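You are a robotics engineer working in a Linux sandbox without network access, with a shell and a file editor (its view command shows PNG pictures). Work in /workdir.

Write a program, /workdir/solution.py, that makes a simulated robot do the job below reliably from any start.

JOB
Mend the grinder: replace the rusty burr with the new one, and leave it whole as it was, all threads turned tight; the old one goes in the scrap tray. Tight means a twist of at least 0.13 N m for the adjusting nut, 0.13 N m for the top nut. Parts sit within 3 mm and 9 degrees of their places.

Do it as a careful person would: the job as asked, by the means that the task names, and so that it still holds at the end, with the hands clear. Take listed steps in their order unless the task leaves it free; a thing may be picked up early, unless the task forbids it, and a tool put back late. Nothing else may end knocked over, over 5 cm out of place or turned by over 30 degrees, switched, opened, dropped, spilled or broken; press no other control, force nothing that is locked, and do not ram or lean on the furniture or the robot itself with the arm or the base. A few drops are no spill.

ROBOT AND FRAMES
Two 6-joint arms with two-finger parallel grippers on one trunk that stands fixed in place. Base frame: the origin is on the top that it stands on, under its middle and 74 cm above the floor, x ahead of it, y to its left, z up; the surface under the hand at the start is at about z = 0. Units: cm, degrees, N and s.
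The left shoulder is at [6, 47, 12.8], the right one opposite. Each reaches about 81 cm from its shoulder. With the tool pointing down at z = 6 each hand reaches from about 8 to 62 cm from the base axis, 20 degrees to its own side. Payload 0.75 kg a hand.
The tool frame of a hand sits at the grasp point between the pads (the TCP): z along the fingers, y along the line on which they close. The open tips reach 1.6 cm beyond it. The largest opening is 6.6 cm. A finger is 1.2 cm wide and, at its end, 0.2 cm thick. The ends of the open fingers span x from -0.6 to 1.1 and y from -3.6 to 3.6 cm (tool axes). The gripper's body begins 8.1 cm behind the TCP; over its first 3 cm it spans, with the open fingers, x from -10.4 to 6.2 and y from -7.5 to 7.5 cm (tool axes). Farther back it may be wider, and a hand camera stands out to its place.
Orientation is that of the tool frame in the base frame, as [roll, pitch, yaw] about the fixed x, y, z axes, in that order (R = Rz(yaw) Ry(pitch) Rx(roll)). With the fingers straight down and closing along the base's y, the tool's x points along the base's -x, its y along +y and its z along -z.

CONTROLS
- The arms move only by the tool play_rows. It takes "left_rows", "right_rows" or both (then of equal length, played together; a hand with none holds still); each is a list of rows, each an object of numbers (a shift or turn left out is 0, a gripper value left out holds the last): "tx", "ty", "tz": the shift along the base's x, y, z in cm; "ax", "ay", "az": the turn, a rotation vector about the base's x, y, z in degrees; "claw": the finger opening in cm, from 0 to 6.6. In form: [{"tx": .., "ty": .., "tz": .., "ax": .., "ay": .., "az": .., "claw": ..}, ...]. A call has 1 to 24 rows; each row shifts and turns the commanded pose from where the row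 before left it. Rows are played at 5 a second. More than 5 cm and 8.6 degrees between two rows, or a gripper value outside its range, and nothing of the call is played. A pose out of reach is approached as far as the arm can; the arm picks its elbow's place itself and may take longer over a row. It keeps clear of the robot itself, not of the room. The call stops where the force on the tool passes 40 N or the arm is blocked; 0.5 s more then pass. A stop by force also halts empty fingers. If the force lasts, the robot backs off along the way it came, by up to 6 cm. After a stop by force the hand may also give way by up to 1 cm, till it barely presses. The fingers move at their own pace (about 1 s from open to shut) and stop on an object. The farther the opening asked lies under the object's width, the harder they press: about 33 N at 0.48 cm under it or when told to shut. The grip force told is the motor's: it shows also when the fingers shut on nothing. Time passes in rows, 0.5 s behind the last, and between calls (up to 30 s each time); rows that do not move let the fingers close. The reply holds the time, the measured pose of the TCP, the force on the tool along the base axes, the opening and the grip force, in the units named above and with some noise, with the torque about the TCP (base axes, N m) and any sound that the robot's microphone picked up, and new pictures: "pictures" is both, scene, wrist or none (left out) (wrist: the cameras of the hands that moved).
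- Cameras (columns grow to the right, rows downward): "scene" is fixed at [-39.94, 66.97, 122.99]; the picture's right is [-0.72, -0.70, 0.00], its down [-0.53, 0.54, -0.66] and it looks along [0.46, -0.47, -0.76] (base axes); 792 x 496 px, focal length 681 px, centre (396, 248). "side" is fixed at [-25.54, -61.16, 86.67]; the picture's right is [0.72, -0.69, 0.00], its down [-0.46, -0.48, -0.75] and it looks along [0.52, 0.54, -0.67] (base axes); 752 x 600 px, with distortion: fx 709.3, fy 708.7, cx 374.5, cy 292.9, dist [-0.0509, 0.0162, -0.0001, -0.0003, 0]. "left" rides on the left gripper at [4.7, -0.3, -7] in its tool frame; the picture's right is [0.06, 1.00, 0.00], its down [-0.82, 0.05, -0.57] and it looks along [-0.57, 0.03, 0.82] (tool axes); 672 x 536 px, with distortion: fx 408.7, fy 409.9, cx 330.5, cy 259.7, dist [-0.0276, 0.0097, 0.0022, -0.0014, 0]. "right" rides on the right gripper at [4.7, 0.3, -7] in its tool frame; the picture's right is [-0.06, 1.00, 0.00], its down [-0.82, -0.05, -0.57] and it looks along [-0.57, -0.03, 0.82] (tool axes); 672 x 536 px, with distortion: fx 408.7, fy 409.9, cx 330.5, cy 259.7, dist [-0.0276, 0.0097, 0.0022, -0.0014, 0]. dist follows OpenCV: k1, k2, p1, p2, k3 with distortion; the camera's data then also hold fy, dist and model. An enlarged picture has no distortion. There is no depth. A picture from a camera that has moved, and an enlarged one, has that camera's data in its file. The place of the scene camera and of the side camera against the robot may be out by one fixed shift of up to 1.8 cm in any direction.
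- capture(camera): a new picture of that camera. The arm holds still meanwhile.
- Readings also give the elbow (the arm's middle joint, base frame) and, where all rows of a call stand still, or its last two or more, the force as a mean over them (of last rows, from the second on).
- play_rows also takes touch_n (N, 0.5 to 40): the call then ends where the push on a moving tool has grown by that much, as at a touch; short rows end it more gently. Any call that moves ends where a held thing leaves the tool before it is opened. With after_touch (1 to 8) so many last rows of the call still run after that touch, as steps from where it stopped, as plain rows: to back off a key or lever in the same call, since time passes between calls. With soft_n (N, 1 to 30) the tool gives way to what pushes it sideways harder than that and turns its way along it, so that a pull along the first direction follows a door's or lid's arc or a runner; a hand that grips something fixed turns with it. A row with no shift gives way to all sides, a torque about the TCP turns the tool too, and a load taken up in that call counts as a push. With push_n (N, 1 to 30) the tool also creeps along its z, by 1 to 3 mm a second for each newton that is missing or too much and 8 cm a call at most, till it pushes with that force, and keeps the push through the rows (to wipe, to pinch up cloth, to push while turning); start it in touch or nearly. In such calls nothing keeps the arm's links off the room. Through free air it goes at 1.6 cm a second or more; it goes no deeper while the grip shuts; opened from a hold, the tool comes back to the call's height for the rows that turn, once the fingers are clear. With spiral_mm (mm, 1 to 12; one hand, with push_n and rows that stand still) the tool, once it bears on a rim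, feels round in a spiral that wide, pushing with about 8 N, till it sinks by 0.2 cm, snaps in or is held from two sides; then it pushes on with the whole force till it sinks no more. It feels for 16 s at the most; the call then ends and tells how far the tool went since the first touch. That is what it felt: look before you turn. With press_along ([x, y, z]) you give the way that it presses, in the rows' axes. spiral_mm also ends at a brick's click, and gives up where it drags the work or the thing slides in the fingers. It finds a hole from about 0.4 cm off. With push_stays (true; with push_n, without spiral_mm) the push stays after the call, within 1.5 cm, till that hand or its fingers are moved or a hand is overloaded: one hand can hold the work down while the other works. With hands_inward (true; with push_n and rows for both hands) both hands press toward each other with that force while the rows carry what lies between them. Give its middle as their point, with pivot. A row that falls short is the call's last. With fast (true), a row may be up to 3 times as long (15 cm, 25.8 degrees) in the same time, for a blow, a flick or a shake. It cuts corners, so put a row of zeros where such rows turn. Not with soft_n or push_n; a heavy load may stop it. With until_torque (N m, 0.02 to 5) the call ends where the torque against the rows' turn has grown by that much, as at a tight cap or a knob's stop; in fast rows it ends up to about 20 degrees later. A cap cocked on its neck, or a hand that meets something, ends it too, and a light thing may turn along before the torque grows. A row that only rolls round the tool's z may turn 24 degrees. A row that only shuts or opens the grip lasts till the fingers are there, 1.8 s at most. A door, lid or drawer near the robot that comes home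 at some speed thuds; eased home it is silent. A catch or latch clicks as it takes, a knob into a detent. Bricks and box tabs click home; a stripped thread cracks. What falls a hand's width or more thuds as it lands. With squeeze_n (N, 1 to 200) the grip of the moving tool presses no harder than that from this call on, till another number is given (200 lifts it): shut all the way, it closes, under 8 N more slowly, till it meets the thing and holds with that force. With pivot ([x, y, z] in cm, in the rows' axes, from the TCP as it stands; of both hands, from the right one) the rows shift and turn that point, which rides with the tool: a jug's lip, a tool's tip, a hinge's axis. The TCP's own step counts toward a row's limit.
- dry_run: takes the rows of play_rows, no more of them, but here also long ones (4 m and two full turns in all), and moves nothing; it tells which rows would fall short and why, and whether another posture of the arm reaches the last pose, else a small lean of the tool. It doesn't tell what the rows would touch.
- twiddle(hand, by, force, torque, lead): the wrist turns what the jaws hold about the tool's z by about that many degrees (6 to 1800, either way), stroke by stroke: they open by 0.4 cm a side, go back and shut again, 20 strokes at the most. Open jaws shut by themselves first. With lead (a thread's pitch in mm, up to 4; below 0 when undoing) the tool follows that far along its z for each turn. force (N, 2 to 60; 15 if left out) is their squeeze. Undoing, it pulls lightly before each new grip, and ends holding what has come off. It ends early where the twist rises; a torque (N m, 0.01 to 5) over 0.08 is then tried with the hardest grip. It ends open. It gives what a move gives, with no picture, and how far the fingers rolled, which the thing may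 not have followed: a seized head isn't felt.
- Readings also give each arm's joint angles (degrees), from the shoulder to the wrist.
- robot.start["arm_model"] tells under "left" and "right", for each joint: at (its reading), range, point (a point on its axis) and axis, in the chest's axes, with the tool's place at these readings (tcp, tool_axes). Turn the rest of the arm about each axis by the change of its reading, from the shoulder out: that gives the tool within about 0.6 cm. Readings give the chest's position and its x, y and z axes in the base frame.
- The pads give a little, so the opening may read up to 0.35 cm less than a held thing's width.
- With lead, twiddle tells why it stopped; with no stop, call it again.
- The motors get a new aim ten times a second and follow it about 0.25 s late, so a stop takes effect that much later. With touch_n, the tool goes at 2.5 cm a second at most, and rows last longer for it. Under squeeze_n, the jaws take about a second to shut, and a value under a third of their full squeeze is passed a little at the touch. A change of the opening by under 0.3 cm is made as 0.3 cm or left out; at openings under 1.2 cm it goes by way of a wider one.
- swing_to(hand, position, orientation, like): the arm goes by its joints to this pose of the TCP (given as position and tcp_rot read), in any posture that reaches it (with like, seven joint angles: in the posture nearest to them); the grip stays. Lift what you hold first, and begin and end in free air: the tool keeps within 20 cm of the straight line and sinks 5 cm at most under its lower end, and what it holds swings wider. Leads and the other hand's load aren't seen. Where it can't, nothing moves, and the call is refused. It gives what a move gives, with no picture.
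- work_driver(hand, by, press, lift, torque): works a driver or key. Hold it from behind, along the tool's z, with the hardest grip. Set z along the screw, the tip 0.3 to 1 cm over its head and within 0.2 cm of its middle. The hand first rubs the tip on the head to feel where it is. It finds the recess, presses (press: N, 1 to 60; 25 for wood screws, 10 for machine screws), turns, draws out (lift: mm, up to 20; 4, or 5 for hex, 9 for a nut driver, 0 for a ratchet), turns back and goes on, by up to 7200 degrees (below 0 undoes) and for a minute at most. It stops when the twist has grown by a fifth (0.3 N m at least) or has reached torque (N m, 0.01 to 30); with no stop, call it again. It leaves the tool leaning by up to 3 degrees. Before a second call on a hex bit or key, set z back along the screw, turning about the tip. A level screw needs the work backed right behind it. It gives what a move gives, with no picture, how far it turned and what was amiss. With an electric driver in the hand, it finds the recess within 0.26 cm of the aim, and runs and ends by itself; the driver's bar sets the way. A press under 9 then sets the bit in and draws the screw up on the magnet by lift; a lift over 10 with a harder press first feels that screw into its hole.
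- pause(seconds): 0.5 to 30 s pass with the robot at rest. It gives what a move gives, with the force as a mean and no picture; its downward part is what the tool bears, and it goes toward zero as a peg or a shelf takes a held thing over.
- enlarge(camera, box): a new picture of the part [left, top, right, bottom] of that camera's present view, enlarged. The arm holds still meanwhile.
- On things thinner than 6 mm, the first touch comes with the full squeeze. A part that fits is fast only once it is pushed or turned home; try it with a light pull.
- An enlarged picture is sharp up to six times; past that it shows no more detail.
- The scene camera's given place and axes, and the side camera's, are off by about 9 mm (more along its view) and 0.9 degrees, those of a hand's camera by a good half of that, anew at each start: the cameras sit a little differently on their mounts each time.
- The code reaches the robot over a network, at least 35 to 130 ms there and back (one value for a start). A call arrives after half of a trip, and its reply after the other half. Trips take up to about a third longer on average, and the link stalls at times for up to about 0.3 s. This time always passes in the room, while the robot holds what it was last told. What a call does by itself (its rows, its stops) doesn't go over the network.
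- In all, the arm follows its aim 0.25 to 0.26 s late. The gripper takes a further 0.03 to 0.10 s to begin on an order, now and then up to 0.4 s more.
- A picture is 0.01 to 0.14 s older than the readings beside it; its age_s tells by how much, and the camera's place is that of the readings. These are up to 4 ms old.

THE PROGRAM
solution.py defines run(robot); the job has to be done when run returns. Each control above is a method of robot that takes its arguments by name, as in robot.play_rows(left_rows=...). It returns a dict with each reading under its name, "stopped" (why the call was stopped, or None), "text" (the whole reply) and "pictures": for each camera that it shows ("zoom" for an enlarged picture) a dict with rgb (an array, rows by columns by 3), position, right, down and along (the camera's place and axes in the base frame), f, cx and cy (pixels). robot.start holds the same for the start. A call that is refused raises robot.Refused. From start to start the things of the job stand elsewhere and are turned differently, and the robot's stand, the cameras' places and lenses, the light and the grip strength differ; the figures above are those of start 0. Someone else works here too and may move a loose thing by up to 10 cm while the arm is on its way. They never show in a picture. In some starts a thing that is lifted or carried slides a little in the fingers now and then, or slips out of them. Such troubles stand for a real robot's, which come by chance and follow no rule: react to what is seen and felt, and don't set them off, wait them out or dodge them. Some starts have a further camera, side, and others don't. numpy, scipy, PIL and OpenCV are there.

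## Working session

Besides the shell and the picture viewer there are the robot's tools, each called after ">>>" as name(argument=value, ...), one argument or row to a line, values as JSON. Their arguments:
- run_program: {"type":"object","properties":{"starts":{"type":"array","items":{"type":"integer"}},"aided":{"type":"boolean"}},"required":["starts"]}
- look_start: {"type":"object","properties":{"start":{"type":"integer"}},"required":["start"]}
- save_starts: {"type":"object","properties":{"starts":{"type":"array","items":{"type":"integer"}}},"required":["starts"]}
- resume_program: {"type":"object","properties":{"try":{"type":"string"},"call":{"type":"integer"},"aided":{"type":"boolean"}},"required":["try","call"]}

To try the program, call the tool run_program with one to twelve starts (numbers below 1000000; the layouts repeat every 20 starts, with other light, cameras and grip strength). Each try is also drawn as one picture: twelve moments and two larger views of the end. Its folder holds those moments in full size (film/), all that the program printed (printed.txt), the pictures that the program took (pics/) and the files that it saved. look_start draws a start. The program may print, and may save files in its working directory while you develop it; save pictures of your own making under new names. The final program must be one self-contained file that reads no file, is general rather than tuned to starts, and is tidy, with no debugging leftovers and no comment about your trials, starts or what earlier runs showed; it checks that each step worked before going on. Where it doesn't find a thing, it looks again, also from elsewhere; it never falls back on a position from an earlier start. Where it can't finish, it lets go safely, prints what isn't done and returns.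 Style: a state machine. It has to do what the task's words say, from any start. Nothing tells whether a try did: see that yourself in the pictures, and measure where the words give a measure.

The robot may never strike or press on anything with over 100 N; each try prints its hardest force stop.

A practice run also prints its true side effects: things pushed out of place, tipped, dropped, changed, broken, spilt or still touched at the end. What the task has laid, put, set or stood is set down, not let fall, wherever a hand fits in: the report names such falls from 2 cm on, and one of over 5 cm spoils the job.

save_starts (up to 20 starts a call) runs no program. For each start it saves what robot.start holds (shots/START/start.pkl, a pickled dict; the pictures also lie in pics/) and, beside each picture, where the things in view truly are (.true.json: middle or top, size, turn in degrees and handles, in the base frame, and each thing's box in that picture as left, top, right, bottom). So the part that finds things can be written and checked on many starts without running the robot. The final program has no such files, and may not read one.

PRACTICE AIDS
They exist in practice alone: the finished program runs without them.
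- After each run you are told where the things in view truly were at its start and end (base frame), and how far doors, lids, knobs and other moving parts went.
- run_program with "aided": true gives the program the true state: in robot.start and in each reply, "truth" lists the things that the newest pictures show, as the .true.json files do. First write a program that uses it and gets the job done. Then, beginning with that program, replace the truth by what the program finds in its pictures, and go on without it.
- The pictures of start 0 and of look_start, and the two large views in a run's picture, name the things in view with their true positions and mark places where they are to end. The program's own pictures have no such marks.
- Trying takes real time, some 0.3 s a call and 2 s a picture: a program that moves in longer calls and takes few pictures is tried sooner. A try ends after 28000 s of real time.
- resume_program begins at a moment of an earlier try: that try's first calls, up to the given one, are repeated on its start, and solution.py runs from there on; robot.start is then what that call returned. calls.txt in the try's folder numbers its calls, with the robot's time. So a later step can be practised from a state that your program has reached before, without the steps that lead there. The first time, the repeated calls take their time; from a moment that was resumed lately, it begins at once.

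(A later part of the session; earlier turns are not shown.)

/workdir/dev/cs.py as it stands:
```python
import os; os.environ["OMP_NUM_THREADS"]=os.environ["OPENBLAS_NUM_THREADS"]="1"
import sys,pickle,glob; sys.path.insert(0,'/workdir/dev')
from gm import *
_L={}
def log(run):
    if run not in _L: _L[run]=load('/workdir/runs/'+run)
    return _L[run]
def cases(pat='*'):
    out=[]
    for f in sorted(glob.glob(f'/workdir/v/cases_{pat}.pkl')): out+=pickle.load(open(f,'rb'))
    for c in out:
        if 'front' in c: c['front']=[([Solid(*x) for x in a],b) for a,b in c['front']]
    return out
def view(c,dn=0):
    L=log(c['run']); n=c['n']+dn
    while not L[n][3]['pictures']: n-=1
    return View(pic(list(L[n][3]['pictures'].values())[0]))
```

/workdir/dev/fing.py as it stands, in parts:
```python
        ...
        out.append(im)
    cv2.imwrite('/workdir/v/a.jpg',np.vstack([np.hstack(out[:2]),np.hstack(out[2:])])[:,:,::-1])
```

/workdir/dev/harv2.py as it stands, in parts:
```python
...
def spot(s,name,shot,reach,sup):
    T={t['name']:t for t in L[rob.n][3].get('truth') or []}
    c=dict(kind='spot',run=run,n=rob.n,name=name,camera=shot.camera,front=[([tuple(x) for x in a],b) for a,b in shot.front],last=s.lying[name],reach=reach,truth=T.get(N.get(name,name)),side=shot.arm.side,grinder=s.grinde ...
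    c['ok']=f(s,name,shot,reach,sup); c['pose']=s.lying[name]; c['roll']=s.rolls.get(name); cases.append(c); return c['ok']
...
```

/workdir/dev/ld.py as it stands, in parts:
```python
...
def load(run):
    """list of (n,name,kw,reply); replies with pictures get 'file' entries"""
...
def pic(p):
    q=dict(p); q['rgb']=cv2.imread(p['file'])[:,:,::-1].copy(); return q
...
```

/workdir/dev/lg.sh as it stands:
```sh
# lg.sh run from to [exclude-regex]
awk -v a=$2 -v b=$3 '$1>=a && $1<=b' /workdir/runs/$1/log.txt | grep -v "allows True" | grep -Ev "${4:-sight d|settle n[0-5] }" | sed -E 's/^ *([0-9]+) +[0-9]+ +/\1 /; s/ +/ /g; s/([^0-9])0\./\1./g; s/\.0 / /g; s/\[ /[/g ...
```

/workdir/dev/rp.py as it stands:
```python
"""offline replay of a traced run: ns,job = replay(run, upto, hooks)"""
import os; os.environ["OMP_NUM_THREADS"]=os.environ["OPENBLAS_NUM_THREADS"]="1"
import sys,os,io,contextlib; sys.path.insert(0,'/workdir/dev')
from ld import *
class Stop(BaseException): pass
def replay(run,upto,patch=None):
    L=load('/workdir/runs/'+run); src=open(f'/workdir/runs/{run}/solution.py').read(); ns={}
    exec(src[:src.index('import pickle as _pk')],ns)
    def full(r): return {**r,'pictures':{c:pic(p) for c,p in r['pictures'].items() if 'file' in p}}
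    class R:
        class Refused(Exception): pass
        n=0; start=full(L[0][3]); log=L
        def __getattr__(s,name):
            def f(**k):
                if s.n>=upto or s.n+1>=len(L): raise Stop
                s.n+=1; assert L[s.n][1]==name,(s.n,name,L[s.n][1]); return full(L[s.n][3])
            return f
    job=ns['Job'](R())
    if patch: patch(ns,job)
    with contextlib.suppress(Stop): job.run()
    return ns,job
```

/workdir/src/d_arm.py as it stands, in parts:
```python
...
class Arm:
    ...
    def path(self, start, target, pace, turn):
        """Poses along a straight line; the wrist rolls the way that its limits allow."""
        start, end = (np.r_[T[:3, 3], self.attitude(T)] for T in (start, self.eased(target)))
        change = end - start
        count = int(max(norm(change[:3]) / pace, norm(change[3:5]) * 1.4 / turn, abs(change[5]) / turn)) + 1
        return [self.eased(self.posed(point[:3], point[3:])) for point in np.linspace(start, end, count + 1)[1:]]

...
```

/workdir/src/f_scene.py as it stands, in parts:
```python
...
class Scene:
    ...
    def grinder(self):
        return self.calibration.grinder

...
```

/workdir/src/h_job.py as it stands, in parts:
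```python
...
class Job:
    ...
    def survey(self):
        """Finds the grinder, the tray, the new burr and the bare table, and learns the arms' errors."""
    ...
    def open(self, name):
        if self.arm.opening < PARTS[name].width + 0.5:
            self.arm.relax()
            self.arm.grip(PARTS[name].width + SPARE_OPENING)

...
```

```bash
cd /workdir && python3 - <<'E'
import json,glob
for s in range(20):
    fs=sorted(glob.glob(f'shots/{s}/**/*.true.json',recursive=True))
    seen={}
    for f in fs:
        d=json.load(open(f))
        it=d if isinstance(d,list) else d.get('things',d)
        for t in (it if isinstance(it,list) else it.values()):
            if isinstance(t,dict): seen[t.get('name')]=t
    if s==0: print(list(seen))
    print(s,[(k[:8],[round(x) for x in (v.get('centre') or v.get('top'))[:2]],round(v.get('yaw',0))) for k,v in sorted(seen.items()) if k in ('leaflet','boxmill scrap','burr','grinder')])
E
grep -n "==\|##\|RAISED\|Trouble" runs/025_start106/log.txt | cut -c1-170 | head -60
```

```text
['grinder', 'burr', 'hopper cover', 'locking collar', 'grinder crank', 'adjusting nut', 'top nut', 'boxmill scrap', 'leaflet']
0 [('boxmill ', [15, -13], -94), ('burr', [12, -3], 29), ('grinder', [16, 8], -92), ('leaflet', [36, 33], -87)]
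1 [('boxmill ', [35, -20], -90), ('burr', [33, -6], -171), ('grinder', [30, 10], -43), ('leaflet', [55, 27], -100)]
2 [('boxmill ', [34, -12], -135), ('burr', [20, -2], -170), ('grinder', [31, 10], -103), ('leaflet', [58, 20], -96)]
3 [('boxmill ', [31, -9], -120), ('burr', [13, -10], -121), ('grinder', [27, 11], -105), ('leaflet', [54, 24], -108)]
4 [('boxmill ', [17, -16], -171), ('burr', [9, -4], -40), ('grinder', [21, 11], -152), ('leaflet', [48, 35], -97)]
5 [('boxmill ', [28, -11], -88), ('burr', [17, -12], 40), ('grinder', [22, 12], -104), ('leaflet', [52, 25], -98)]
6 [('boxmill ', [31, -12], -166), ('burr', [19, -30], 109), ('grinder', [26, 5], -78), ('leaflet', [55, 21], -86)]
7 [('boxmill ', [30, -20], -90), ('burr', [17, -20], 140), ('grinder', [16, 1], -131), ('leaflet', [47, 28], -97)]
8 [('boxmill ', [35, -20], -90), ('burr', [24, -16], 143), ('grinder', [34, -4], -94), ('leaflet', [57, 41], -81)]
9 [('boxmill ', [25, -20], -90), ('burr', [30, -8], 172), ('grinder', [19, 17], -135), ('leaflet', [46, 26], -97)]
10 [('boxmill ', [22, -23], 65), ('burr', [21, -11], 105), ('grinder', [31, 5], -107), ('leaflet', [56, 30], -85)]
11 [('boxmill ', [30, -20], -90), ('burr', [10, -7], 134), ('grinder', [25, 8], -119), ('leaflet', [59, 36], -81)]
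12 [('boxmill ', [28, -12], 70), ('burr', [15, -6], 127), ('grinder', [17, 12], -73), ('leaflet', [50, 24], -99)]
13 [('boxmill ', [29, -27], -88), ('burr', [39, -14], 168), ('grinder', [14, -12], -82), ('leaflet', [52, 21], -78)]
14 [('boxmill ', [22, -5], 117), ('burr', [8, -2], 14), ('grinder', [22, 15], -53), ('leaflet', [52, 26], -100)]
15 [('boxmill ', [36, -12], 112), ('burr', [22, -16], 41), ('grinder', [30, 12], -141), ('leaflet', [62, 20], -86)]
16 [('boxmill ', [30, -20], -90), ('burr', [15, -18], 127), ('grinder', [17, 5], -145), ('leaflet', [59, 26], -89)]
17 [('boxmill ', [30, -20], -90), ('burr', [10, -12], 16), ('grinder', [20, 13], -50), ('leaflet', [57, 22], -86)]
18 [('boxmill ', [24, -14], -1), ('burr', [10, -9], 111), ('grinder', [31, 5], -104)]
19 [('boxmill ', [30, -20], -90), ('burr', [26, -10], 23), ('grinder', [17, 5], -104), ('leaflet', [52, 36], -94)]
1:   0    0 == survey top nut
22:  34   55 == pick_up burr
33:  57  110 ## laid burr [ 44. -26.] tilt 68
34:  59  113 == search top nut
41:  67  119 == pick_up burr
42:  67  119 -- pick_up right Trouble('no hand can get at the burr') grinder [ 26.25   5.57 281.78] T[[26.0, 5.3] z0.0 y-78.0 t0] 
43:  67  119 == recover top nut
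45:  69  140 == take_stock top nut
51:  75  148 == search top nut
58:  83  151 == pick_up burr
69: 108  213 ## laid burr [ 12. -28.] tilt 90
70: 110  216 == search top nut
83: 123  220 -- search right Trouble('the right arm did not get through (out of reach)') grinder [ 26.22   5.6  281.78] T[[26.0, 5.3] z0.0 y-78.0 t0] 
84: 123  220 == recover top nut
86: 125  221 == take_stock top nut
87: 126  222 -- take_stock right Trouble('the right arm did not get through (out of reach)') grinder [ 26.22   5.6  281.78] T[[26.0, 5.3] z0.0 y-78.0 t0] 
88: 126  222 == recover top nut
90: 128  224 == take_stock top nut
91: 129  225 -- take_stock right Trouble('the right arm did not get through (out of reach)') grinder [ 26.22   5.6  281.78] T[[26.0, 5.3] z0.0 y-78.0 t0] 
92: 129  225 == recover top nut
94: 131  226 == take_stock top nut
95: 132  227 -- take_stock right Trouble('the right arm did not get through (out of reach)') grinder [ 26.22   5.6  281.78] T[[26.0, 5.3] z0.0 y-78.0 t0] 
96: 132  227 == recover top nut
98: 134  229 == take_stock top nut
99: 135  230 -- take_stock right Trouble('the right arm did not get through (out of reach)') grinder [ 26.22   5.6  281.78] T[[26.0, 5.3] z0.0 y-78.0 t0] 
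100: 135  230 == recover top nut
102: 137  231 == take_stock top nut
103: 138  232 -- take_stock right Trouble('the right arm did not get through (out of reach)') grinder [ 26.22   5.6  281.78] T[[26.0, 5.3] z0.0 y-78.0 t0] 
104: 138  232 == recover top nut
106: 140  234 == take_stock top nut
107: 141  235 -- take_stock right Trouble('the right arm did not get through (out of reach)') grinder [ 26.22   5.6  281.78] T[[26.0, 5.3] z0.0 y-78.0 t0] 
108: 141  235 == recover top nut
110: 143  236 == take_stock top nut
111: 144  237 -- take_stock right Trouble('the right arm did not get through (out of reach)') grinder [ 26.22   5.6  281.78] T[[26.0, 5.3] z0.0 y-78.0 t0] 
112: 144  237 == recover top nut
114: 146  239 == take_stock top nut
115: 147  240 -- take_stock right Trouble('the right arm did not get through (out of reach)') grinder [ 26.22   5.6  281.78] T[[26.0, 5.3] z0.0 y-78.0 t0] 
116: 147  240 == recover top nut
118: 149  241 == take_stock top nut
119: 150  242 -- take_stock right Trouble('the right arm did not get through (out of reach)') grinder [ 26.22   5.6  281.78] T[[26.0, 5.3] z0.0 y-78.0 t0] 
120: 150  242 == recover top nut
122: 152  244 == take_stock top nut
123: 153  245 -- take_stock right Trouble('the right arm did not get through (out of reach)') grinder [ 26.22   5.6  281.78] T[[26.0, 5.3] z0.0 y-78.0 t0] 
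124: 153  245 == recover top nut
126: 155  246 == take_stock top nut
127: 156  247 -- take_stock right Trouble('the right arm did not get through (out of reach)') grinder [ 26.22   5.6  281.78] T[[26.0, 5.3] z0.0 y-78.0 t0] 
128: 156  247 == recover top nut
130: 158  249 == take_stock top nut
131: 159  250 -- take_stock right Trouble('the right arm did not get through (out of reach)') grinder [ 26.22   5.6  281.78] T[[26.0, 5.3] z0.0 y-78.0 t0] 
132: 159  250 == recover top nut
134: 161  251 == take_stock top nut
135: 162  252 -- take_stock right Trouble('the right arm did not get through (out of reach)') grinder [ 26.22   5.6  281.78] T[[26.0, 5.3] z0.0 y-78.0 t0] 
136: 162  252 == recover top nut
138: 164  254 == take_stock top nut
139: 165  255 -- take_stock right Trouble('the right arm did not get through (out of reach)') grinder [ 26.22   5.6  281.78] T[[26.0, 5.3] z0.0 y-78.0 t0] 
140: 165  255 == recover top nut
142: 167  256 == take_stock top nut
143: 168  257 -- take_stock right Trouble('the right arm did not get through (out of reach)') grinder [ 26.22   5.6  281.78] T[[26.0, 5.3] z0.0 y-78.0 t0] 
144: 168  257 == recover top nut
146: 170  259 == take_stock top nut
```

View /workdir/start0/pics/000_scene.png

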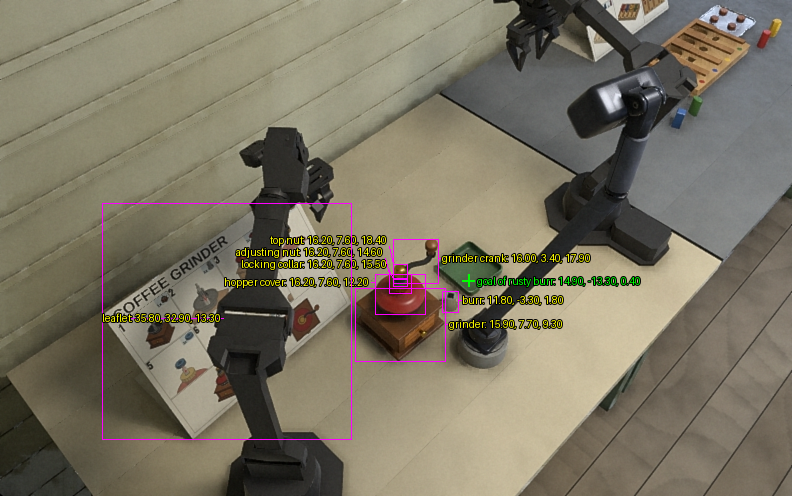

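```bash
cd /workdir && cat dev/tt.py dev/rec.py; bash dev/lg.sh 025_start106 108 128 xxx; python3 - <<'E'
import sys; sys.path.insert(0,'dev')
import pickle,numpy as np
L=pickle.load(open('runs/025_start106/log.pkl','rb'))
print(type(L),len(L))
E
sed -n 112,130p runs/025_start106/calls.txt | cut -c1-260
```

```text
# truth timeline: python dev/tt.py RUN name [from to]
import pickle,sys,numpy as np
def load(run):
    out=[]
    with open(f'/workdir/runs/{run}/log.pkl','rb') as f:
        while True:
            try: out.append(pickle.load(f))
            except EOFError: return out
if __name__=='__main__':
    L=load(sys.argv[1]); name=sys.argv[2]; a,b=(int(sys.argv[3]),int(sys.argv[4])) if len(sys.argv)>3 else (0,1e9)
    last=None
    for n,c,kw,r in L:
        if a<=n<=b and r.get('truth') and c in('capture','enlarge','start'):
            T={t['name']:t for t in r['truth']}
            if name in T:
                t=T[name]; g=T.get('grinder')
                s=(t.get('centre'),t.get('foot_top_z'),t['yaw'],t.get('tilt'),g and g['yaw'])
                if s!=last: print(n,*s)
                last=s
import pickle as _pk, time as _time
class Rec:
    """dev wrapper: logs every call and reply"""
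    def __init__(s, robot):
        s._r=robot; s.Refused=robot.Refused; s.start=robot.start; s.log=[]; s.n=0
        s._add('start',{},robot.start)
    def _add(s,name,kw,r):
        q={k:v for k,v in r.items() if k!='pictures'}
        q['pictures']={c:{k:v for k,v in p.items() if k!='rgb'} for c,p in (r.get('pictures') or {}).items()}
        s.log.append((s.n,name,kw,q))
        with open('log.pkl','ab') as f: _pk.dump(s.log[-1],f)
    def __getattr__(s,name):
        f=getattr(s._r,name)
        def g(**kw):
            s.n+=1
            t0=_time.time(); r=f(**kw); r['real']=_time.time()-t0; s._add(name,kw,r); return r
        return g
108 ## laid burr [12. -28.] tilt 90
110 == search top nut
111 allows False [7.9 -38.16 34.] 
112 allows False [4.63 -31.02 31.] 
113 allows False [13.81 -32.99 31.] 
114 allows False [8.91 -25.92 34.] 
115 allows False [5.11 -19.05 31.] 
116 allows False [14.42 -20.34 31.] 
117 allows False [29.75 -28. 34.] 
118 allows False [31.73 -20.4 31.] 
119 allows False [37.6 -27.74 31.] 
120 allows False [28. -46.27 34.] 
121 allows False [34.13 -41.36 31.] 
122 allows False [34.45 -50.75 31.] 
123 -- search right Trouble('the right arm did not get through (out of reach)') grinder [26.22 5.6 281.78] T[[26.0, 5.3] z y-78 t0] 
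123 == recover top nut
125 -- recover right grinder [26.22 5.6 281.78] T[[26.0, 5.3] z y-78 t0] 
125 == take_stock top nut
126 -- take_stock right Trouble('the right arm did not get through (out of reach)') grinder [26.22 5.6 281.78] T[[26.0, 5.3] z y-78 t0] 
126 == recover top nut
128 -- recover right grinder [26.22 5.6 281.78] T[[26.0, 5.3] z y-78 t0] 
128 == take_stock top nut
<class 'tuple'> 4
112 216.1 s dry_run
113 216.3 s dry_run
114 216.4 s dry_run
115 216.5 s dry_run
116 216.6 s dry_run
117 216.7 s dry_run
118 216.9 s dry_run
119 217.0 s dry_run
120 217.1 s dry_run
121 217.2 s dry_run
122 217.3 s dry_run
123 219.6 s play_rows
124 220.4 s swing_to
125 221.3 s play_rows
126 222.1 s play_rows
127 222.9 s swing_to
128 223.8 s play_rows
129 224.6 s play_rows
130 225.4 s swing_to
```

```bash
cd /workdir && python3 - <<'E'
import sys; sys.path.insert(0,'dev')
from tt import load
import numpy as np
L=load('025_start106')
for n in (108,110,111,117,123,124,125,126,127,128):
    k,c,kw,r=L[n]
    print(n,c,{a:(len(b) if isinstance(b,list) and 'rows' in a else b) for a,b in kw.items()},r.get('right_position'),r.get('right_tcp_rot'),r.get('right_joint angles'),r['text'][:330] if c=='dry_run' or n in(123,126) else '')
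print(L[0][3]['arm_model']['right']['range'])
print(L[126][2])
E
```

```text
108 play_rows {'right_rows': 3} [12.37, -28.3, 2.7] [177.1, 32.0, 43.1] [63.3, 7.2, 0.0, 130.5, 8.1, 73.7, -165.2] 
110 play_rows {'right_rows': 3} [12.4, -28.3, 8.5] [176.8, 32.1, 42.4] [63.2, -0.9, 0.0, 126.6, 7.8, 85.7, -162.9] 
111 dry_run {'right_rows': 5} None None None right hand would fall short: row 2, 3, 4, 5 (row 2: joint 5 at its end (1 is at the shoulder); short by 4.7 cm and 0.0 degrees; another posture of the arm reaches the last pose)
117 dry_run {'right_rows': 5} None None None right hand would fall short: row 2, 3, 4 (row 2: joint 5 at its end (1 is at the shoulder); short by 4.7 cm and 0.0 degrees; another posture of the arm reaches the last pose)
123 play_rows {'right_rows': 8} [12.2, -28.55, 28.97] [176.3, 31.8, 40.3] [63.0, -12.1, 0.0, 97.2, 10.1, 125.4, -154.8] time: 219.6
left_position: [25.37, 41.55, 32.74]
left_tcp_rot: [-177.5, 1.7, 179.1]
left_wrist_force: [2.2, 0.0, 1.8]
left_moment: [-0.02, -0.1, 0.02]
left_opening: 6.61
left_grip_force: 0.0
left_joint angles: [13.7, -27.8, 0.0, 97.2, 2.2, 108.4, 13.4]
left_elbow: [-2.49, 49.08, 42.1]
right_position: [12.2, -28.55, 28.97]
right_
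124 swing_to {'hand': 'right', 'position': [12.2, -28.55, 28.97], 'orientation': [176.30000000000004, 31.800000000000008, 40.29999999999999], 'like': [63.0, -12.1, 0.0, 97.2, 10.1, 125.4, -154.8]} [12.2, -28.53, 28.96] [176.3, 31.9, 40.2] [63.0, -12.0, 0.0, 97.2, 10.1, 125.4, -154.7] 
125 play_rows {'right_rows': 1} [12.2, -28.53, 28.96] [176.3, 31.9, 40.2] [63.0, -12.0, 0.0, 97.2, 10.1, 125.4, -154.7] 
126 play_rows {'right_rows': 1} [12.2, -28.54, 28.95] [176.2, 32.0, 40.2] [63.0, -12.0, 0.0, 97.2, 10.1, 125.5, -154.7] time: 222.1
left_position: [25.37, 41.55, 32.74]
left_tcp_rot: [-177.5, 1.7, 179.1]
left_wrist_force: [0.8, -1.3, 0.9]
left_moment: [-0.02, -0.1, 0.0]
left_opening: 6.61
left_grip_force: 0.0
left_joint angles: [13.7, -27.8, 0.0, 97.2, 2.2, 108.4, 13.4]
left_elbow: [-2.49, 49.08, 42.1]
right_position: [12.2, -28.54, 28.95]
right_
127 swing_to {'hand': 'right', 'position': [12.2, -28.54, 28.95], 'orientation': [176.2, 31.999999999999993, 40.199999999999996], 'like': [63.0, -12.0, 0.0, 97.2, 10.1, 125.5, -154.7]} [12.21, -28.53, 28.93] [176.2, 32.0, 40.2] [63.0, -11.9, 0.0, 97.2, 10.1, 125.5, -154.7] 
128 play_rows {'right_rows': 1} [12.21, -28.53, 28.93] [176.2, 32.0, 40.2] [63.0, -11.9, 0.0, 97.2, 10.1, 125.5, -154.7] 
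[[-175.0, 175.0], [-104.0, 70.0], [0.0, 0.0], [2.0, 178.0], [-175.0, 175.0], [-105.0, 126.0], [-175.0, 175.0]]
{'right_rows': [{'tx': -0.03091445930096981, 'ty': 0.26245192300015674, 'tz': 2.673082413676994, 'ax': -0.4883819600352246, 'ay': 0.5196937964516001, 'az': -0.42199354377251325}]}
```

```bash
cd /workdir && for s in 111 115; do echo "--- $s"; grep "##\|Trouble" runs/025_start$s/log.txt | sed -E 's/ +/ /g; s/grinder \[.*//' | cut -c1-150 | awk '{k=$0; sub(/^ ?[0-9]+ [0-9]+ /,"",k); if(k!=p) print; p=k}' | head -40; done
```

```text
--- 111
 57 107 ## laid burr [38. 32.] tilt 68
 65 115 -- pick_up left Trouble('no hand can get at the burr') 
 105 217 -- pick_up left Trouble('the burr is not where it was') 
 142 274 -- pick_up left Trouble('no hand can get at the burr') 
 159 337 -- pick_up left Trouble('the left arm did not get through (stopped in row 6 (left hand): the force on the tool passed its limit at 41 N (the 
 163 344 -- take_stock left Trouble('the left arm did not get through (stopped in row 23 (left hand): the force on the tool passed its limit at 48 N (
 174 356 -- pick_up left Trouble('the burr is not where it was') 
 230 462 -- pick_up left Trouble('the fingers do not get round the burr') 
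 268 500 -- pick_up left Trouble('the burr is not where it was') 
 294 552 ## FAILED burr T[[28.1, 27.6] z-1.2 y84.0 t99]
 458 774 ## laid top nut [36. 30.] tilt 69
 470 792 -- pick_up left Trouble('the left arm did not get through (stopped in row 7 (left hand): the force on the tool passed its limit at 54 N (the 
 495 820 -- pick_up left Trouble('the left arm did not get through (stopped in row 7 (left hand): the force on the tool passed its limit at 63 N (the 
 518 840 -- pick_up left Trouble('the left arm did not get through (stopped in row 7 (left hand): the force on the tool passed its limit at 48 N (the 
 544 869 -- pick_up left Trouble('the left arm did not get through (stopped in row 7 (left hand): the force on the tool passed its limit at 46 N (the 
 568 896 -- pick_up left Trouble('the left arm did not get through (stopped in row 7 (left hand): the force on the tool passed its limit at 49 N (the 
 591 917 -- pick_up left Trouble('the left arm did not get through (stopped in row 7 (left hand): the force on the tool passed its limit at 48 N (the 
 617 945 -- pick_up left Trouble('the left arm did not get through (stopped in row 7 (left hand): the force on the tool passed its limit at 58 N (the 
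 642 973 -- pick_up left Trouble('the left arm did not get through (stopped in row 6 (left hand): the force on the tool passed its limit at 40 N (the 
 662 991 -- pick_up left Trouble('the left arm did not get through (stopped in row 7 (left hand): the force on the tool passed its limit at 50 N (the 
 683 1010 ## FAILED top nut T[[32.3, 31.0] z-0.3 y-109.0 t90]
 722 1038 ## laid crank [40. 28.] tilt 70
 755 1080 ## laid crank [40. 26.] tilt 86
 857 1296 ## OK crank T[[35.1, 22.9] z0.0 y-45.0 t0]
--- 115
 63 113 ## laid burr [22. -2.] tilt 68
 146 233 ## laid burr [ 40. -34.] tilt 90
 158 254 -- pick_up right Trouble('the burr is not where it was') 
 532 902 ## FAILED burr T[[41.0, -35.5] z-0.9 y10.0 t99]
 640 1031 -- unscrew left Trouble('the left arm did not get through (stopped in row 7 (left hand): the held thing left the tool; the commanded pose is
 711 1098 ## laid top nut [42. 22.] tilt 71
 747 1143 ## laid top nut [44. 30.] tilt 90
 772 1174 -- pick_up left Trouble('the fingers do not get round the top nut') 
 921 1344 -- pick_up left Trouble('the top nut is not where it was') 
1039 1535 -- pick_up left Trouble('the fingers do not get round the top nut') 
1069 1589 -- pick_up left Trouble('no hand can get at the top nut') 
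1105 1630 -- pick_up left Trouble('the fingers do not get round the top nut') 
1225 1745 ## FAILED top nut T[[43.8, 32.3] z-0.4 y-173.0 t125]
1264 1774 ## laid crank [40. 34.] tilt 70
1291 1820 ## laid crank [12. 20.] tilt 90
1386 1964 ## OK crank T[[37.3, 27.1] z0.0 y-45.0 t0]
```

```bash
cd /workdir && cat dev/t16.py dev/harv2.py dev/t12.py | head -120
```

```text
# replay the survey of recorded runs with the current src
import sys,glob; sys.path.insert(0,'/workdir/dev')
from rp import *
src='\n'.join(open(f).read() for f in sorted(glob.glob('/workdir/src/*.py'))); ns={}; exec(src,ns)
for run in sys.argv[1:]:
    L=load('/workdir/runs/'+run)
    def full(r): return {**r,'pictures':{c:pic(p) for c,p in r['pictures'].items() if 'file' in p}}
    class R:
        class Refused(Exception): pass
        n=0; start=full(L[0][3])
        def __getattr__(s,name):
            def f(**k):
                s.n+=1; assert L[s.n][1]==name,(s.n,name,L[s.n][1]); return full(L[s.n][3])
            return f
    job=ns['Job'](R())
    try: job.survey()
    except AssertionError as e: print(run,'diverged',e); continue
    T={t['name']:t for t in L[0][3]['truth']}; sc=job.scene
    print(run,sc.missing,[round(float(np.linalg.norm(sc.lying[a][:2,3]-np.array(T[b].get('centre',T[b].get('top')))[:2])),1) for a,b in(('tray','boxmill scrap'),('burr','burr')) if b in T],sc.bare.sum(),flush=True)
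# harvest spot cases of an e_drop run
import sys,pickle; sys.path.insert(0,'/workdir/dev')
from rp import *
run=sys.argv[1]; cases=[]
L=load('/workdir/runs/'+run); src=open(f'/workdir/runs/{run}/solution.py').read(); ns={}
exec(src[:src.index('import pickle as _pk')],ns)
N={'cover':'hopper cover','collar':'locking collar','crank':'grinder crank','tray':'boxmill scrap'}
ns.update(_log=lambda *a:None,_truth=lambda n:'',_N=N)
exec(src[src.index('# ---- dev experiment'):],ns)
def full(r): return {**r,'pictures':{c:pic(p) for c,p in r['pictures'].items() if 'file' in p}}
class R:
    class Refused(Exception): pass
    n=0; start=full(L[0][3])
    log=property(lambda s:L[:s.n+1])
    def __getattr__(s,name):
        def f(**k):
            if s.n+1>=len(L): raise Stop
            s.n+=1; assert L[s.n][1]==name,(s.n,name,L[s.n][1]); return full(L[s.n][3])
        return f
rob=R(); job=ns['DropJob'](rob); S=ns['Scene']; f=S.spot
def spot(s,name,shot,reach,sup):
    T={t['name']:t for t in L[rob.n][3].get('truth') or []}
    c=dict(kind='spot',run=run,n=rob.n,name=name,camera=shot.camera,front=[([tuple(x) for x in a],b) for a,b in shot.front],last=s.lying[name],reach=reach,truth=T.get(N.get(name,name)),side=shot.arm.side,grinder=s.grinder,stack=dict(s.stack),bare=s.bare,lying=dict(s.lying),missing=set(s.missing),rolls=dict(s.rolls))
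    c['ok']=f(s,name,shot,reach,sup); c['pose']=s.lying[name]; c['roll']=s.rolls.get(name); cases.append(c); return c['ok']
S.spot=spot
try: job.run()
except (Stop,AssertionError,KeyError) as e: print('end',repr(e))
pickle.dump(cases,open(f'/workdir/v/cases_{run}.pkl','wb')); print(run,len(cases))
from cs import *
import time
for f in ('d_arm','e_calib','f_scene'): exec(open(f'/workdir/src/{f}.py').read())
class Sh(Shot):
    camera=property(lambda s:s.arm)
class Sc(Scene):
    grinder=None
    def __init__(s,c): s.grinder=c['grinder']; s.stack=c['stack']; s.lying=dict(c['lying']); s.missing=set(c['missing']); s.rolls=dict(c['rolls']); s.bare=c['bare']
def shot(c):
    front=c['front']
    return Sh(c['camera'],None,view(c),front)
if __name__=='__main__':
    ims=[]
    for c in cases('024*'):
        if c['reach']<20 or c['name'] not in c['rolls']: continue
        sc=Sc(c); sh=shot(c); t=c['truth']
        b=sc.blots(sh)
        d=min([norm(x-t['centre'][:2]) for x in b],default=99) if t else None
        print(c['run'][-3:],c['n'],c['name'],'z%.0f'%c['camera'][2,3],len(b),d and round(d,1),t and t['tilt'])
        im=draw(sh.view,None)
        for x in b: cv2.circle(im,tuple(sh.view.project(apply(inv(sh.camera),(*x,0))).astype(int).tolist()),25,(255,0,255),2)
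        if c['camera'][2,3]>30 and (len(b)>2 or (d or 0)>3): ims.append(im)
    for r in ('101','113','108'):
        c=[c for c in cases('024_start'+r) if c['bare'] is not None][0]; ims.append(np.repeat(c['bare'].T[::-1,::-1,None].astype(np.uint8)*255,3,2))
    sheet(ims[-12:],4,400)
```

```bash
cd /workdir && cat dev/rp.py dev/cs.py | head -60; cat > dev/t21.py <<'E'
# replay surveys, draw bare maps with the leaflet's footprint
import sys,glob,pickle; sys.path.insert(0,'/workdir/dev')
from rp import *
import cv2
src='\n'.join(open(f).read() for f in sorted(glob.glob('/workdir/src/*.py'))); ns={}; exec(src,ns)
ims=[]
for run in sys.argv[1:]:
    L=load('/workdir/runs/'+run)
    def full(r): return {**r,'pictures':{c:pic(p) for c,p in r['pictures'].items() if 'file' in p}}
    class R:
        class Refused(Exception): pass
        n=0; start=full(L[0][3])
        def __getattr__(s,name):
            def f(**k):
                s.n+=1; assert L[s.n][1]==name,(s.n,name,L[s.n][1]); return full(L[s.n][3])
            return f
    job=ns['Job'](R())
    try: job.survey()
    except AssertionError as e: print(run,'diverged',e); continue
    T={t['name']:t for t in L[0][3]['truth']}; sc=job.scene
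    E=ns['EXTENT']; S=4
    im=cv2.resize(np.repeat(sc.bare[...,None].astype(np.uint8)*200,3,2),None,fx=S,fy=S,interpolation=0)
    px=lambda p:((np.array(p)-ns['MIDDLE']+E+.5)*S).astype(np.int32)
    t=T.get('leaflet')
    if t:
        c=ns['apply'](ns['upright'](*t['centre'][:2],0,t['yaw']),[(21*a,9.65*b,0) for a,b in((1,1),(1,-1),(-1,-1),(-1,1))])[:,:2]
        cv2.polylines(im,[px(c)],True,(0,0,255),2)
    cv2.circle(im,tuple(px(sc.grinder[:2,3]).tolist()),7*S,(0,120,255),2); cv2.circle(im,tuple(px((0,0)).tolist()),5*S,(255,0,0),2)
    ims.append(np.ascontiguousarray(im.transpose(1,0,2)[::-1,::-1]))
while len(ims)%3: ims.append(ims[0]*0)
cv2.imwrite('/workdir/v/a.jpg',np.vstack([np.hstack(ims[i:i+3]) for i in range(0,len(ims),3)]))
E
time python dev/t21.py 025_start105 025_start106 025_start111 025_start112 025_start115 025_start116
```

```text
"""offline replay of a traced run: ns,job = replay(run, upto, hooks)"""
import os; os.environ["OMP_NUM_THREADS"]=os.environ["OPENBLAS_NUM_THREADS"]="1"
import sys,os,io,contextlib; sys.path.insert(0,'/workdir/dev')
from ld import *
class Stop(BaseException): pass
def replay(run,upto,patch=None):
    L=load('/workdir/runs/'+run); src=open(f'/workdir/runs/{run}/solution.py').read(); ns={}
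    exec(src[:src.index('import pickle as _pk')],ns)
    def full(r): return {**r,'pictures':{c:pic(p) for c,p in r['pictures'].items() if 'file' in p}}
    class R:
        class Refused(Exception): pass
        n=0; start=full(L[0][3]); log=L
        def __getattr__(s,name):
            def f(**k):
                if s.n>=upto or s.n+1>=len(L): raise Stop
                s.n+=1; assert L[s.n][1]==name,(s.n,name,L[s.n][1]); return full(L[s.n][3])
            return f
    job=ns['Job'](R())
    if patch: patch(ns,job)
    with contextlib.suppress(Stop): job.run()
    return ns,job
import os; os.environ["OMP_NUM_THREADS"]=os.environ["OPENBLAS_NUM_THREADS"]="1"
import sys,pickle,glob; sys.path.insert(0,'/workdir/dev')
from gm import *
_L={}
def log(run):
    if run not in _L: _L[run]=load('/workdir/runs/'+run)
    return _L[run]
def cases(pat='*'):
    out=[]
    for f in sorted(glob.glob(f'/workdir/v/cases_{pat}.pkl')): out+=pickle.load(open(f,'rb'))
    for c in out:
        if 'front' in c: c['front']=[([Solid(*x) for x in a],b) for a,b in c['front']]
    return out
def view(c,dn=0):
    L=log(c['run']); n=c['n']+dn
    while not L[n][3]['pictures']: n-=1
    return View(pic(list(L[n][3]['pictures'].values())[0]))
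real	2m43.120s
user	2m42.659s
sys	0m0.664s
```

View /workdir/v/a.jpg

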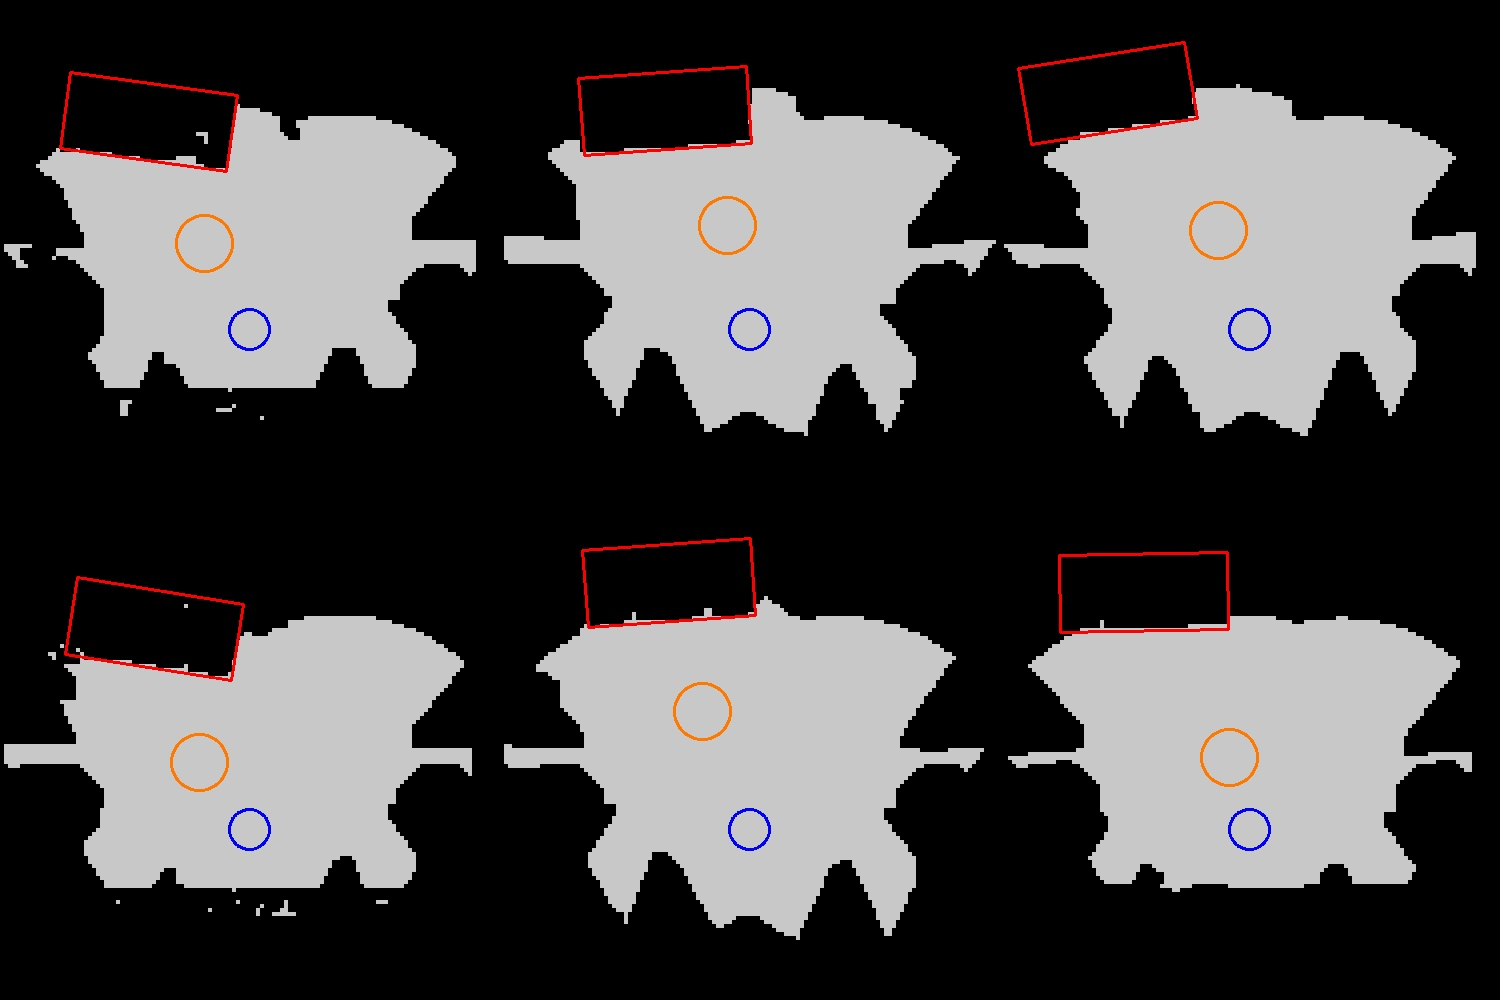

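```bash
cd /workdir && cp -r src dev/src_025 && python - <<'E'
s=open('dev/harv2.py').read()
s=s.replace("def spot(s,name,shot,reach,sup):","def spot(s,name,shot,reach,sup,around=None):").replace("c['ok']=f(s,name,shot,reach,sup);","c['around']=around; c['sup']=sup; c['ok']=f(s,name,shot,reach,sup,around);")
open('dev/harv2.py','w').write(s)
E
(for r in 115 105; do python dev/harv2.py 025_start$r; done > v/h1.txt 2>&1 &) ; (for r in 111 116 112 106; do python dev/harv2.py 025_start$r; done > v/h2.txt 2>&1 &) ; W=150 bash dev/lg.sh 025_start115 146 260 'sight d|settle|allows|creep' | head -70
```

```text
146 ## laid burr [40. -34.] tilt 90
148 == search top nut
153 spot burr r4 .7453416149068324 roll 98 [40.98 -35.1 .05] y-143 t d[-.23 -2.12 .05 .46] T[[41.1, -35.5] z-.8 y t99] .75/90
153 -- search right grinder [29.69 11.86 218.46] T[[29.6, 12.0] z y-141 t0] 
153 == pick_up burr
158 spot burr r2 0 roll 98 [40.98 -35.1 .05] y-143 t d[. . . -.] T[[41.1, -35.5] z-.8 y t99] .38/119
158 spot burr r12 0 roll 98 [40.98 -35.1 .05] y-143 t d[. . . -.] T[[41.1, -35.5] z-.8 y t99] .38/102
158 -- pick_up right Trouble('the burr is not where it was') grinder [29.69 11.86 218.46] T[[29.6, 12.0] z y-141 t0] 
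158 == recover top nut
179 -- recover right grinder [29.69 11.86 218.46] T[[29.6, 12.0] z y-141 t0] 
179 == take_stock top nut
185 gauge top nut 17.31 T[[29.8, 11.7] z17.4 y-141 t0] .90/39 .90/39
185 -- take_stock left grinder [29.7 11.86 218.44] T[[29.6, 12.0] z y-141 t0] 
185 == search top nut
191 spot burr r4 .7191919191919193 roll 98 [41.22 -34.85 -.01] y-145 t d[-.34 -1.83 -.01 -2.06] T[[41.1, -35.5] z-.8 y t99] .72/84
191 -- search right grinder [29.7 11.86 218.44] T[[29.6, 12.0] z y-141 t0] 
191 == pick_up burr
197 spot burr r2 .4366412213740458 roll 98 [41.39 -34.16 .05] y-55 t d[-.53 -.48 .06 90.27] T[[41.1, -35.5] z-.8 y t99] .44/108
197 -- pick_up right grinder [29.7 11.86 218.44] T[[29.6, 12.0] z y-141 t0] 
197 == pick_up burr
204 spot burr r2 0 roll 98 [41.39 -34.16 .05] y-55 t d[. . . -.] T[[41.1, -35.5] z-.8 y t99] .33/108
204 spot burr r12 0 roll 98 [41.39 -34.16 .05] y-55 t d[. . . -.] T[[41.1, -35.5] z-.8 y t99] .40/96
204 -- pick_up right Trouble('the burr is not where it was') grinder [29.7 11.86 218.44] T[[29.6, 12.0] z y-141 t0] 
204 == recover top nut
225 -- recover right grinder [29.7 11.86 218.44] T[[29.6, 12.0] z y-141 t0] 
225 == take_stock top nut
231 gauge top nut 17.29 T[[29.8, 11.7] z17.4 y-141 t0] .81/37 .81/37
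231 -- take_stock left grinder [29.71 11.87 218.44] T[[29.6, 12.0] z y-141 t0] 
231 == search top nut
237 spot burr r4 .8122866894197953 roll 98 [40.94 -35.16 .03] y-143 t d[.57 -2.73 .03 -88.11] T[[41.1, -35.5] z-.8 y t99] .81/81
237 -- search right grinder [29.71 11.87 218.44] T[[29.6, 12.0] z y-141 t0] 
237 == pick_up burr
242 spot burr r2 .4218328840970351 roll 98 [41.04 -35.36 .] y-148 t d[.04 .22 -.03 -4.27] T[[41.1, -35.5] z-.8 y t99] .42/126
248 spot burr r2 0 roll 98 [41.04 -35.36 .] y-148 t d[. . . .] T[[41.1, -35.5] z-.8 y t99] .36/147
248 spot burr r12 0 roll 98 [41.04 -35.36 .] y-148 t d[. . . .] T[[41.1, -35.5] z-.8 y t99] .36/128
248 -- pick_up right Trouble('the burr is not where it was') grinder [29.71 11.87 218.44] T[[29.6, 12.0] z y-141 t0] 
248 == recover top nut
```

```bash
cd /workdir && cat dev/gm.py | head -50; cat dev/pv.py; python dev/pv.py 3 560 025_start115:153 025_start115:158 025_start115:197 025_start115:204 025_start115:242 025_start115:248
```

```text
import sys; sys.path.insert(0,'/workdir/dev')
from ld import *
for f in ('a_geom','b_model','c_vision'): exec(open(f'/workdir/src/{f}.py').read())
def draw(view,bodies,k=1.0,fit=None,gamma=.7):
    im=cv2.resize((255*(view.rgb.clip(0,255)/255)**gamma).astype(np.uint8),None,fx=k,fy=k,interpolation=cv2.INTER_CUBIC)
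    if bodies:
        o=Outline(view,bodies)
        for p in o.pixels: cv2.circle(im,tuple(np.round(((p+.5)*k-.5)*8).astype(int).tolist()),6,(0,255,255),-1,cv2.LINE_AA,3)
    for f in ([] if fit is None else fit if isinstance(fit,list) else [fit]):
      if f.outline is not None:
        for p,h in zip(f.outline.pixels,f.hit): cv2.circle(im,tuple(np.round(((p+.5)*k-.5)*8).astype(int).tolist()),7,(0,255,0) if h else (255,0,255),-1,cv2.LINE_AA,3)
    return im
def sheet(ims,cols,w,out='/workdir/v/a.jpg',asp=.8):
    o=[]
    for im in ims:
        h=int(w*asp); s=min(w/im.shape[1],h/im.shape[0]); im=cv2.resize(im,None,fx=s,fy=s,interpolation=cv2.INTER_AREA)
        c=np.zeros((h,w,3),np.uint8); c[:im.shape[0],:im.shape[1]]=im[:h,:w]; o.append(c)
    while len(o)%cols: o.append(o[0]*0)
    cv2.imwrite(out,np.vstack([np.hstack(o[j:j+cols]) for j in range(0,len(o),cols)])[:,:,::-1],[1,90])
G0=dict(bw=6.8,bz0=.25,bz1=.7,xw=5.75,tw=6.5,tz0=6.4,tz1=6.8,hr=5.0,hz=9.7,cr=5.0,cz1=10.6,c2r=3.9,c2z=11.8,ar=2.06,nr=1.23,nz=18.7,kx=8.4,ky=0,kr=1.2,kz0=18.6,kz1=19.4,hub=1.25)
def gmodel(g):
    g=type('G',(),g)
    return [Solid('foot','wood',block((g.bw,g.bz0),(g.bw,g.bz1),corner=.25)),
            Solid('box','wood',block((g.xw,.9),(g.xw,6.2)),0),
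            Solid('plate','wood',block((g.tw,g.tz0),(g.tw,g.tz1),corner=.25)),
            Solid('hopper','iron',lathe((2.8,7.2),(g.hr,g.hz),(g.hr,10.3))),
            Solid('cover','red',lathe((g.cr,10.3),(g.cr,g.cz1),(g.c2r,g.c2z),(1.3,12.7))),
            Solid('hub','red',lathe((g.hub,12.6),(g.hub,14)),0),
            Solid('adj','brass',lathe((g.ar,14),(g.ar,15.1))),
            Solid('collar','blue',lathe((1.4,15.1),(1.4,16))),
            Solid('crankhub','iron',lathe((1.3,16),(1.3,17.4))),
            Solid('top','brass',lathe((g.nr,17.4),(g.nr,g.nz),(.9,19.15),(.4,19.38))),
            Solid('knob','wood',lathe((.6,16.8),(g.kr,g.kz0),(g.kr,g.kz1),(.7,19.85),at=(g.kx,g.ky)))]
if __name__=='__main__':
    ims=[]
    for run,ns in(('004_start5',(51,52)),('004_start3',(53,54))):
        L=load('/workdir/runs/'+run); T={t['name']:t for t in L[0][3]['truth']}; c=T['top nut']
        W=upright(*c['centre'][:2],0,c['yaw'])
        for n in ns:
            v=View(pic(L[n][3]['pictures']['zoom'])); m=gmodel(G0)
            P=inv(v.read)@W
            red=(v.rgb[...,0]>2.2*v.rgb[...,1])&(v.rgb[...,0]>90); nn,lab,st,cen=cv2.connectedComponentsWithStats(red.astype(np.uint8)); 
            if n in(51,53):
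                u=cen[1+st[1:,4].argmax()]; q=apply(P,[0,0,11.2]); d=(u-v.project(q))*q[2]/v.f; P=frame((*d,0))@P
                f=Fit(v,m,P,[1,1,1,.5,.5,1],25); P0=f.pose
            else: f=Fit(v,m,P0,[.1,.1,.1,.1,.1,.1],6)
            print(f.support,twist_of(inv(P)@f.pose)); ims.append(draw(v,None,1,f))
    sheet(ims,2,792,asp=.7)
# python dev/pv.py cols w run:n ...
import sys; sys.path.insert(0,'/workdir/dev')
from gm import *
ims=[];C={}
for a in sys.argv[3:]:
    run,n=a.split(':'); L=C.setdefault(run,None) or load('/workdir/runs/'+run); C[run]=L
    p=list(L[int(n)][3]['pictures'].values())[0]; ims.append(draw(View(pic(p)),None))
sheet(ims,int(sys.argv[1]),int(sys.argv[2]))
```

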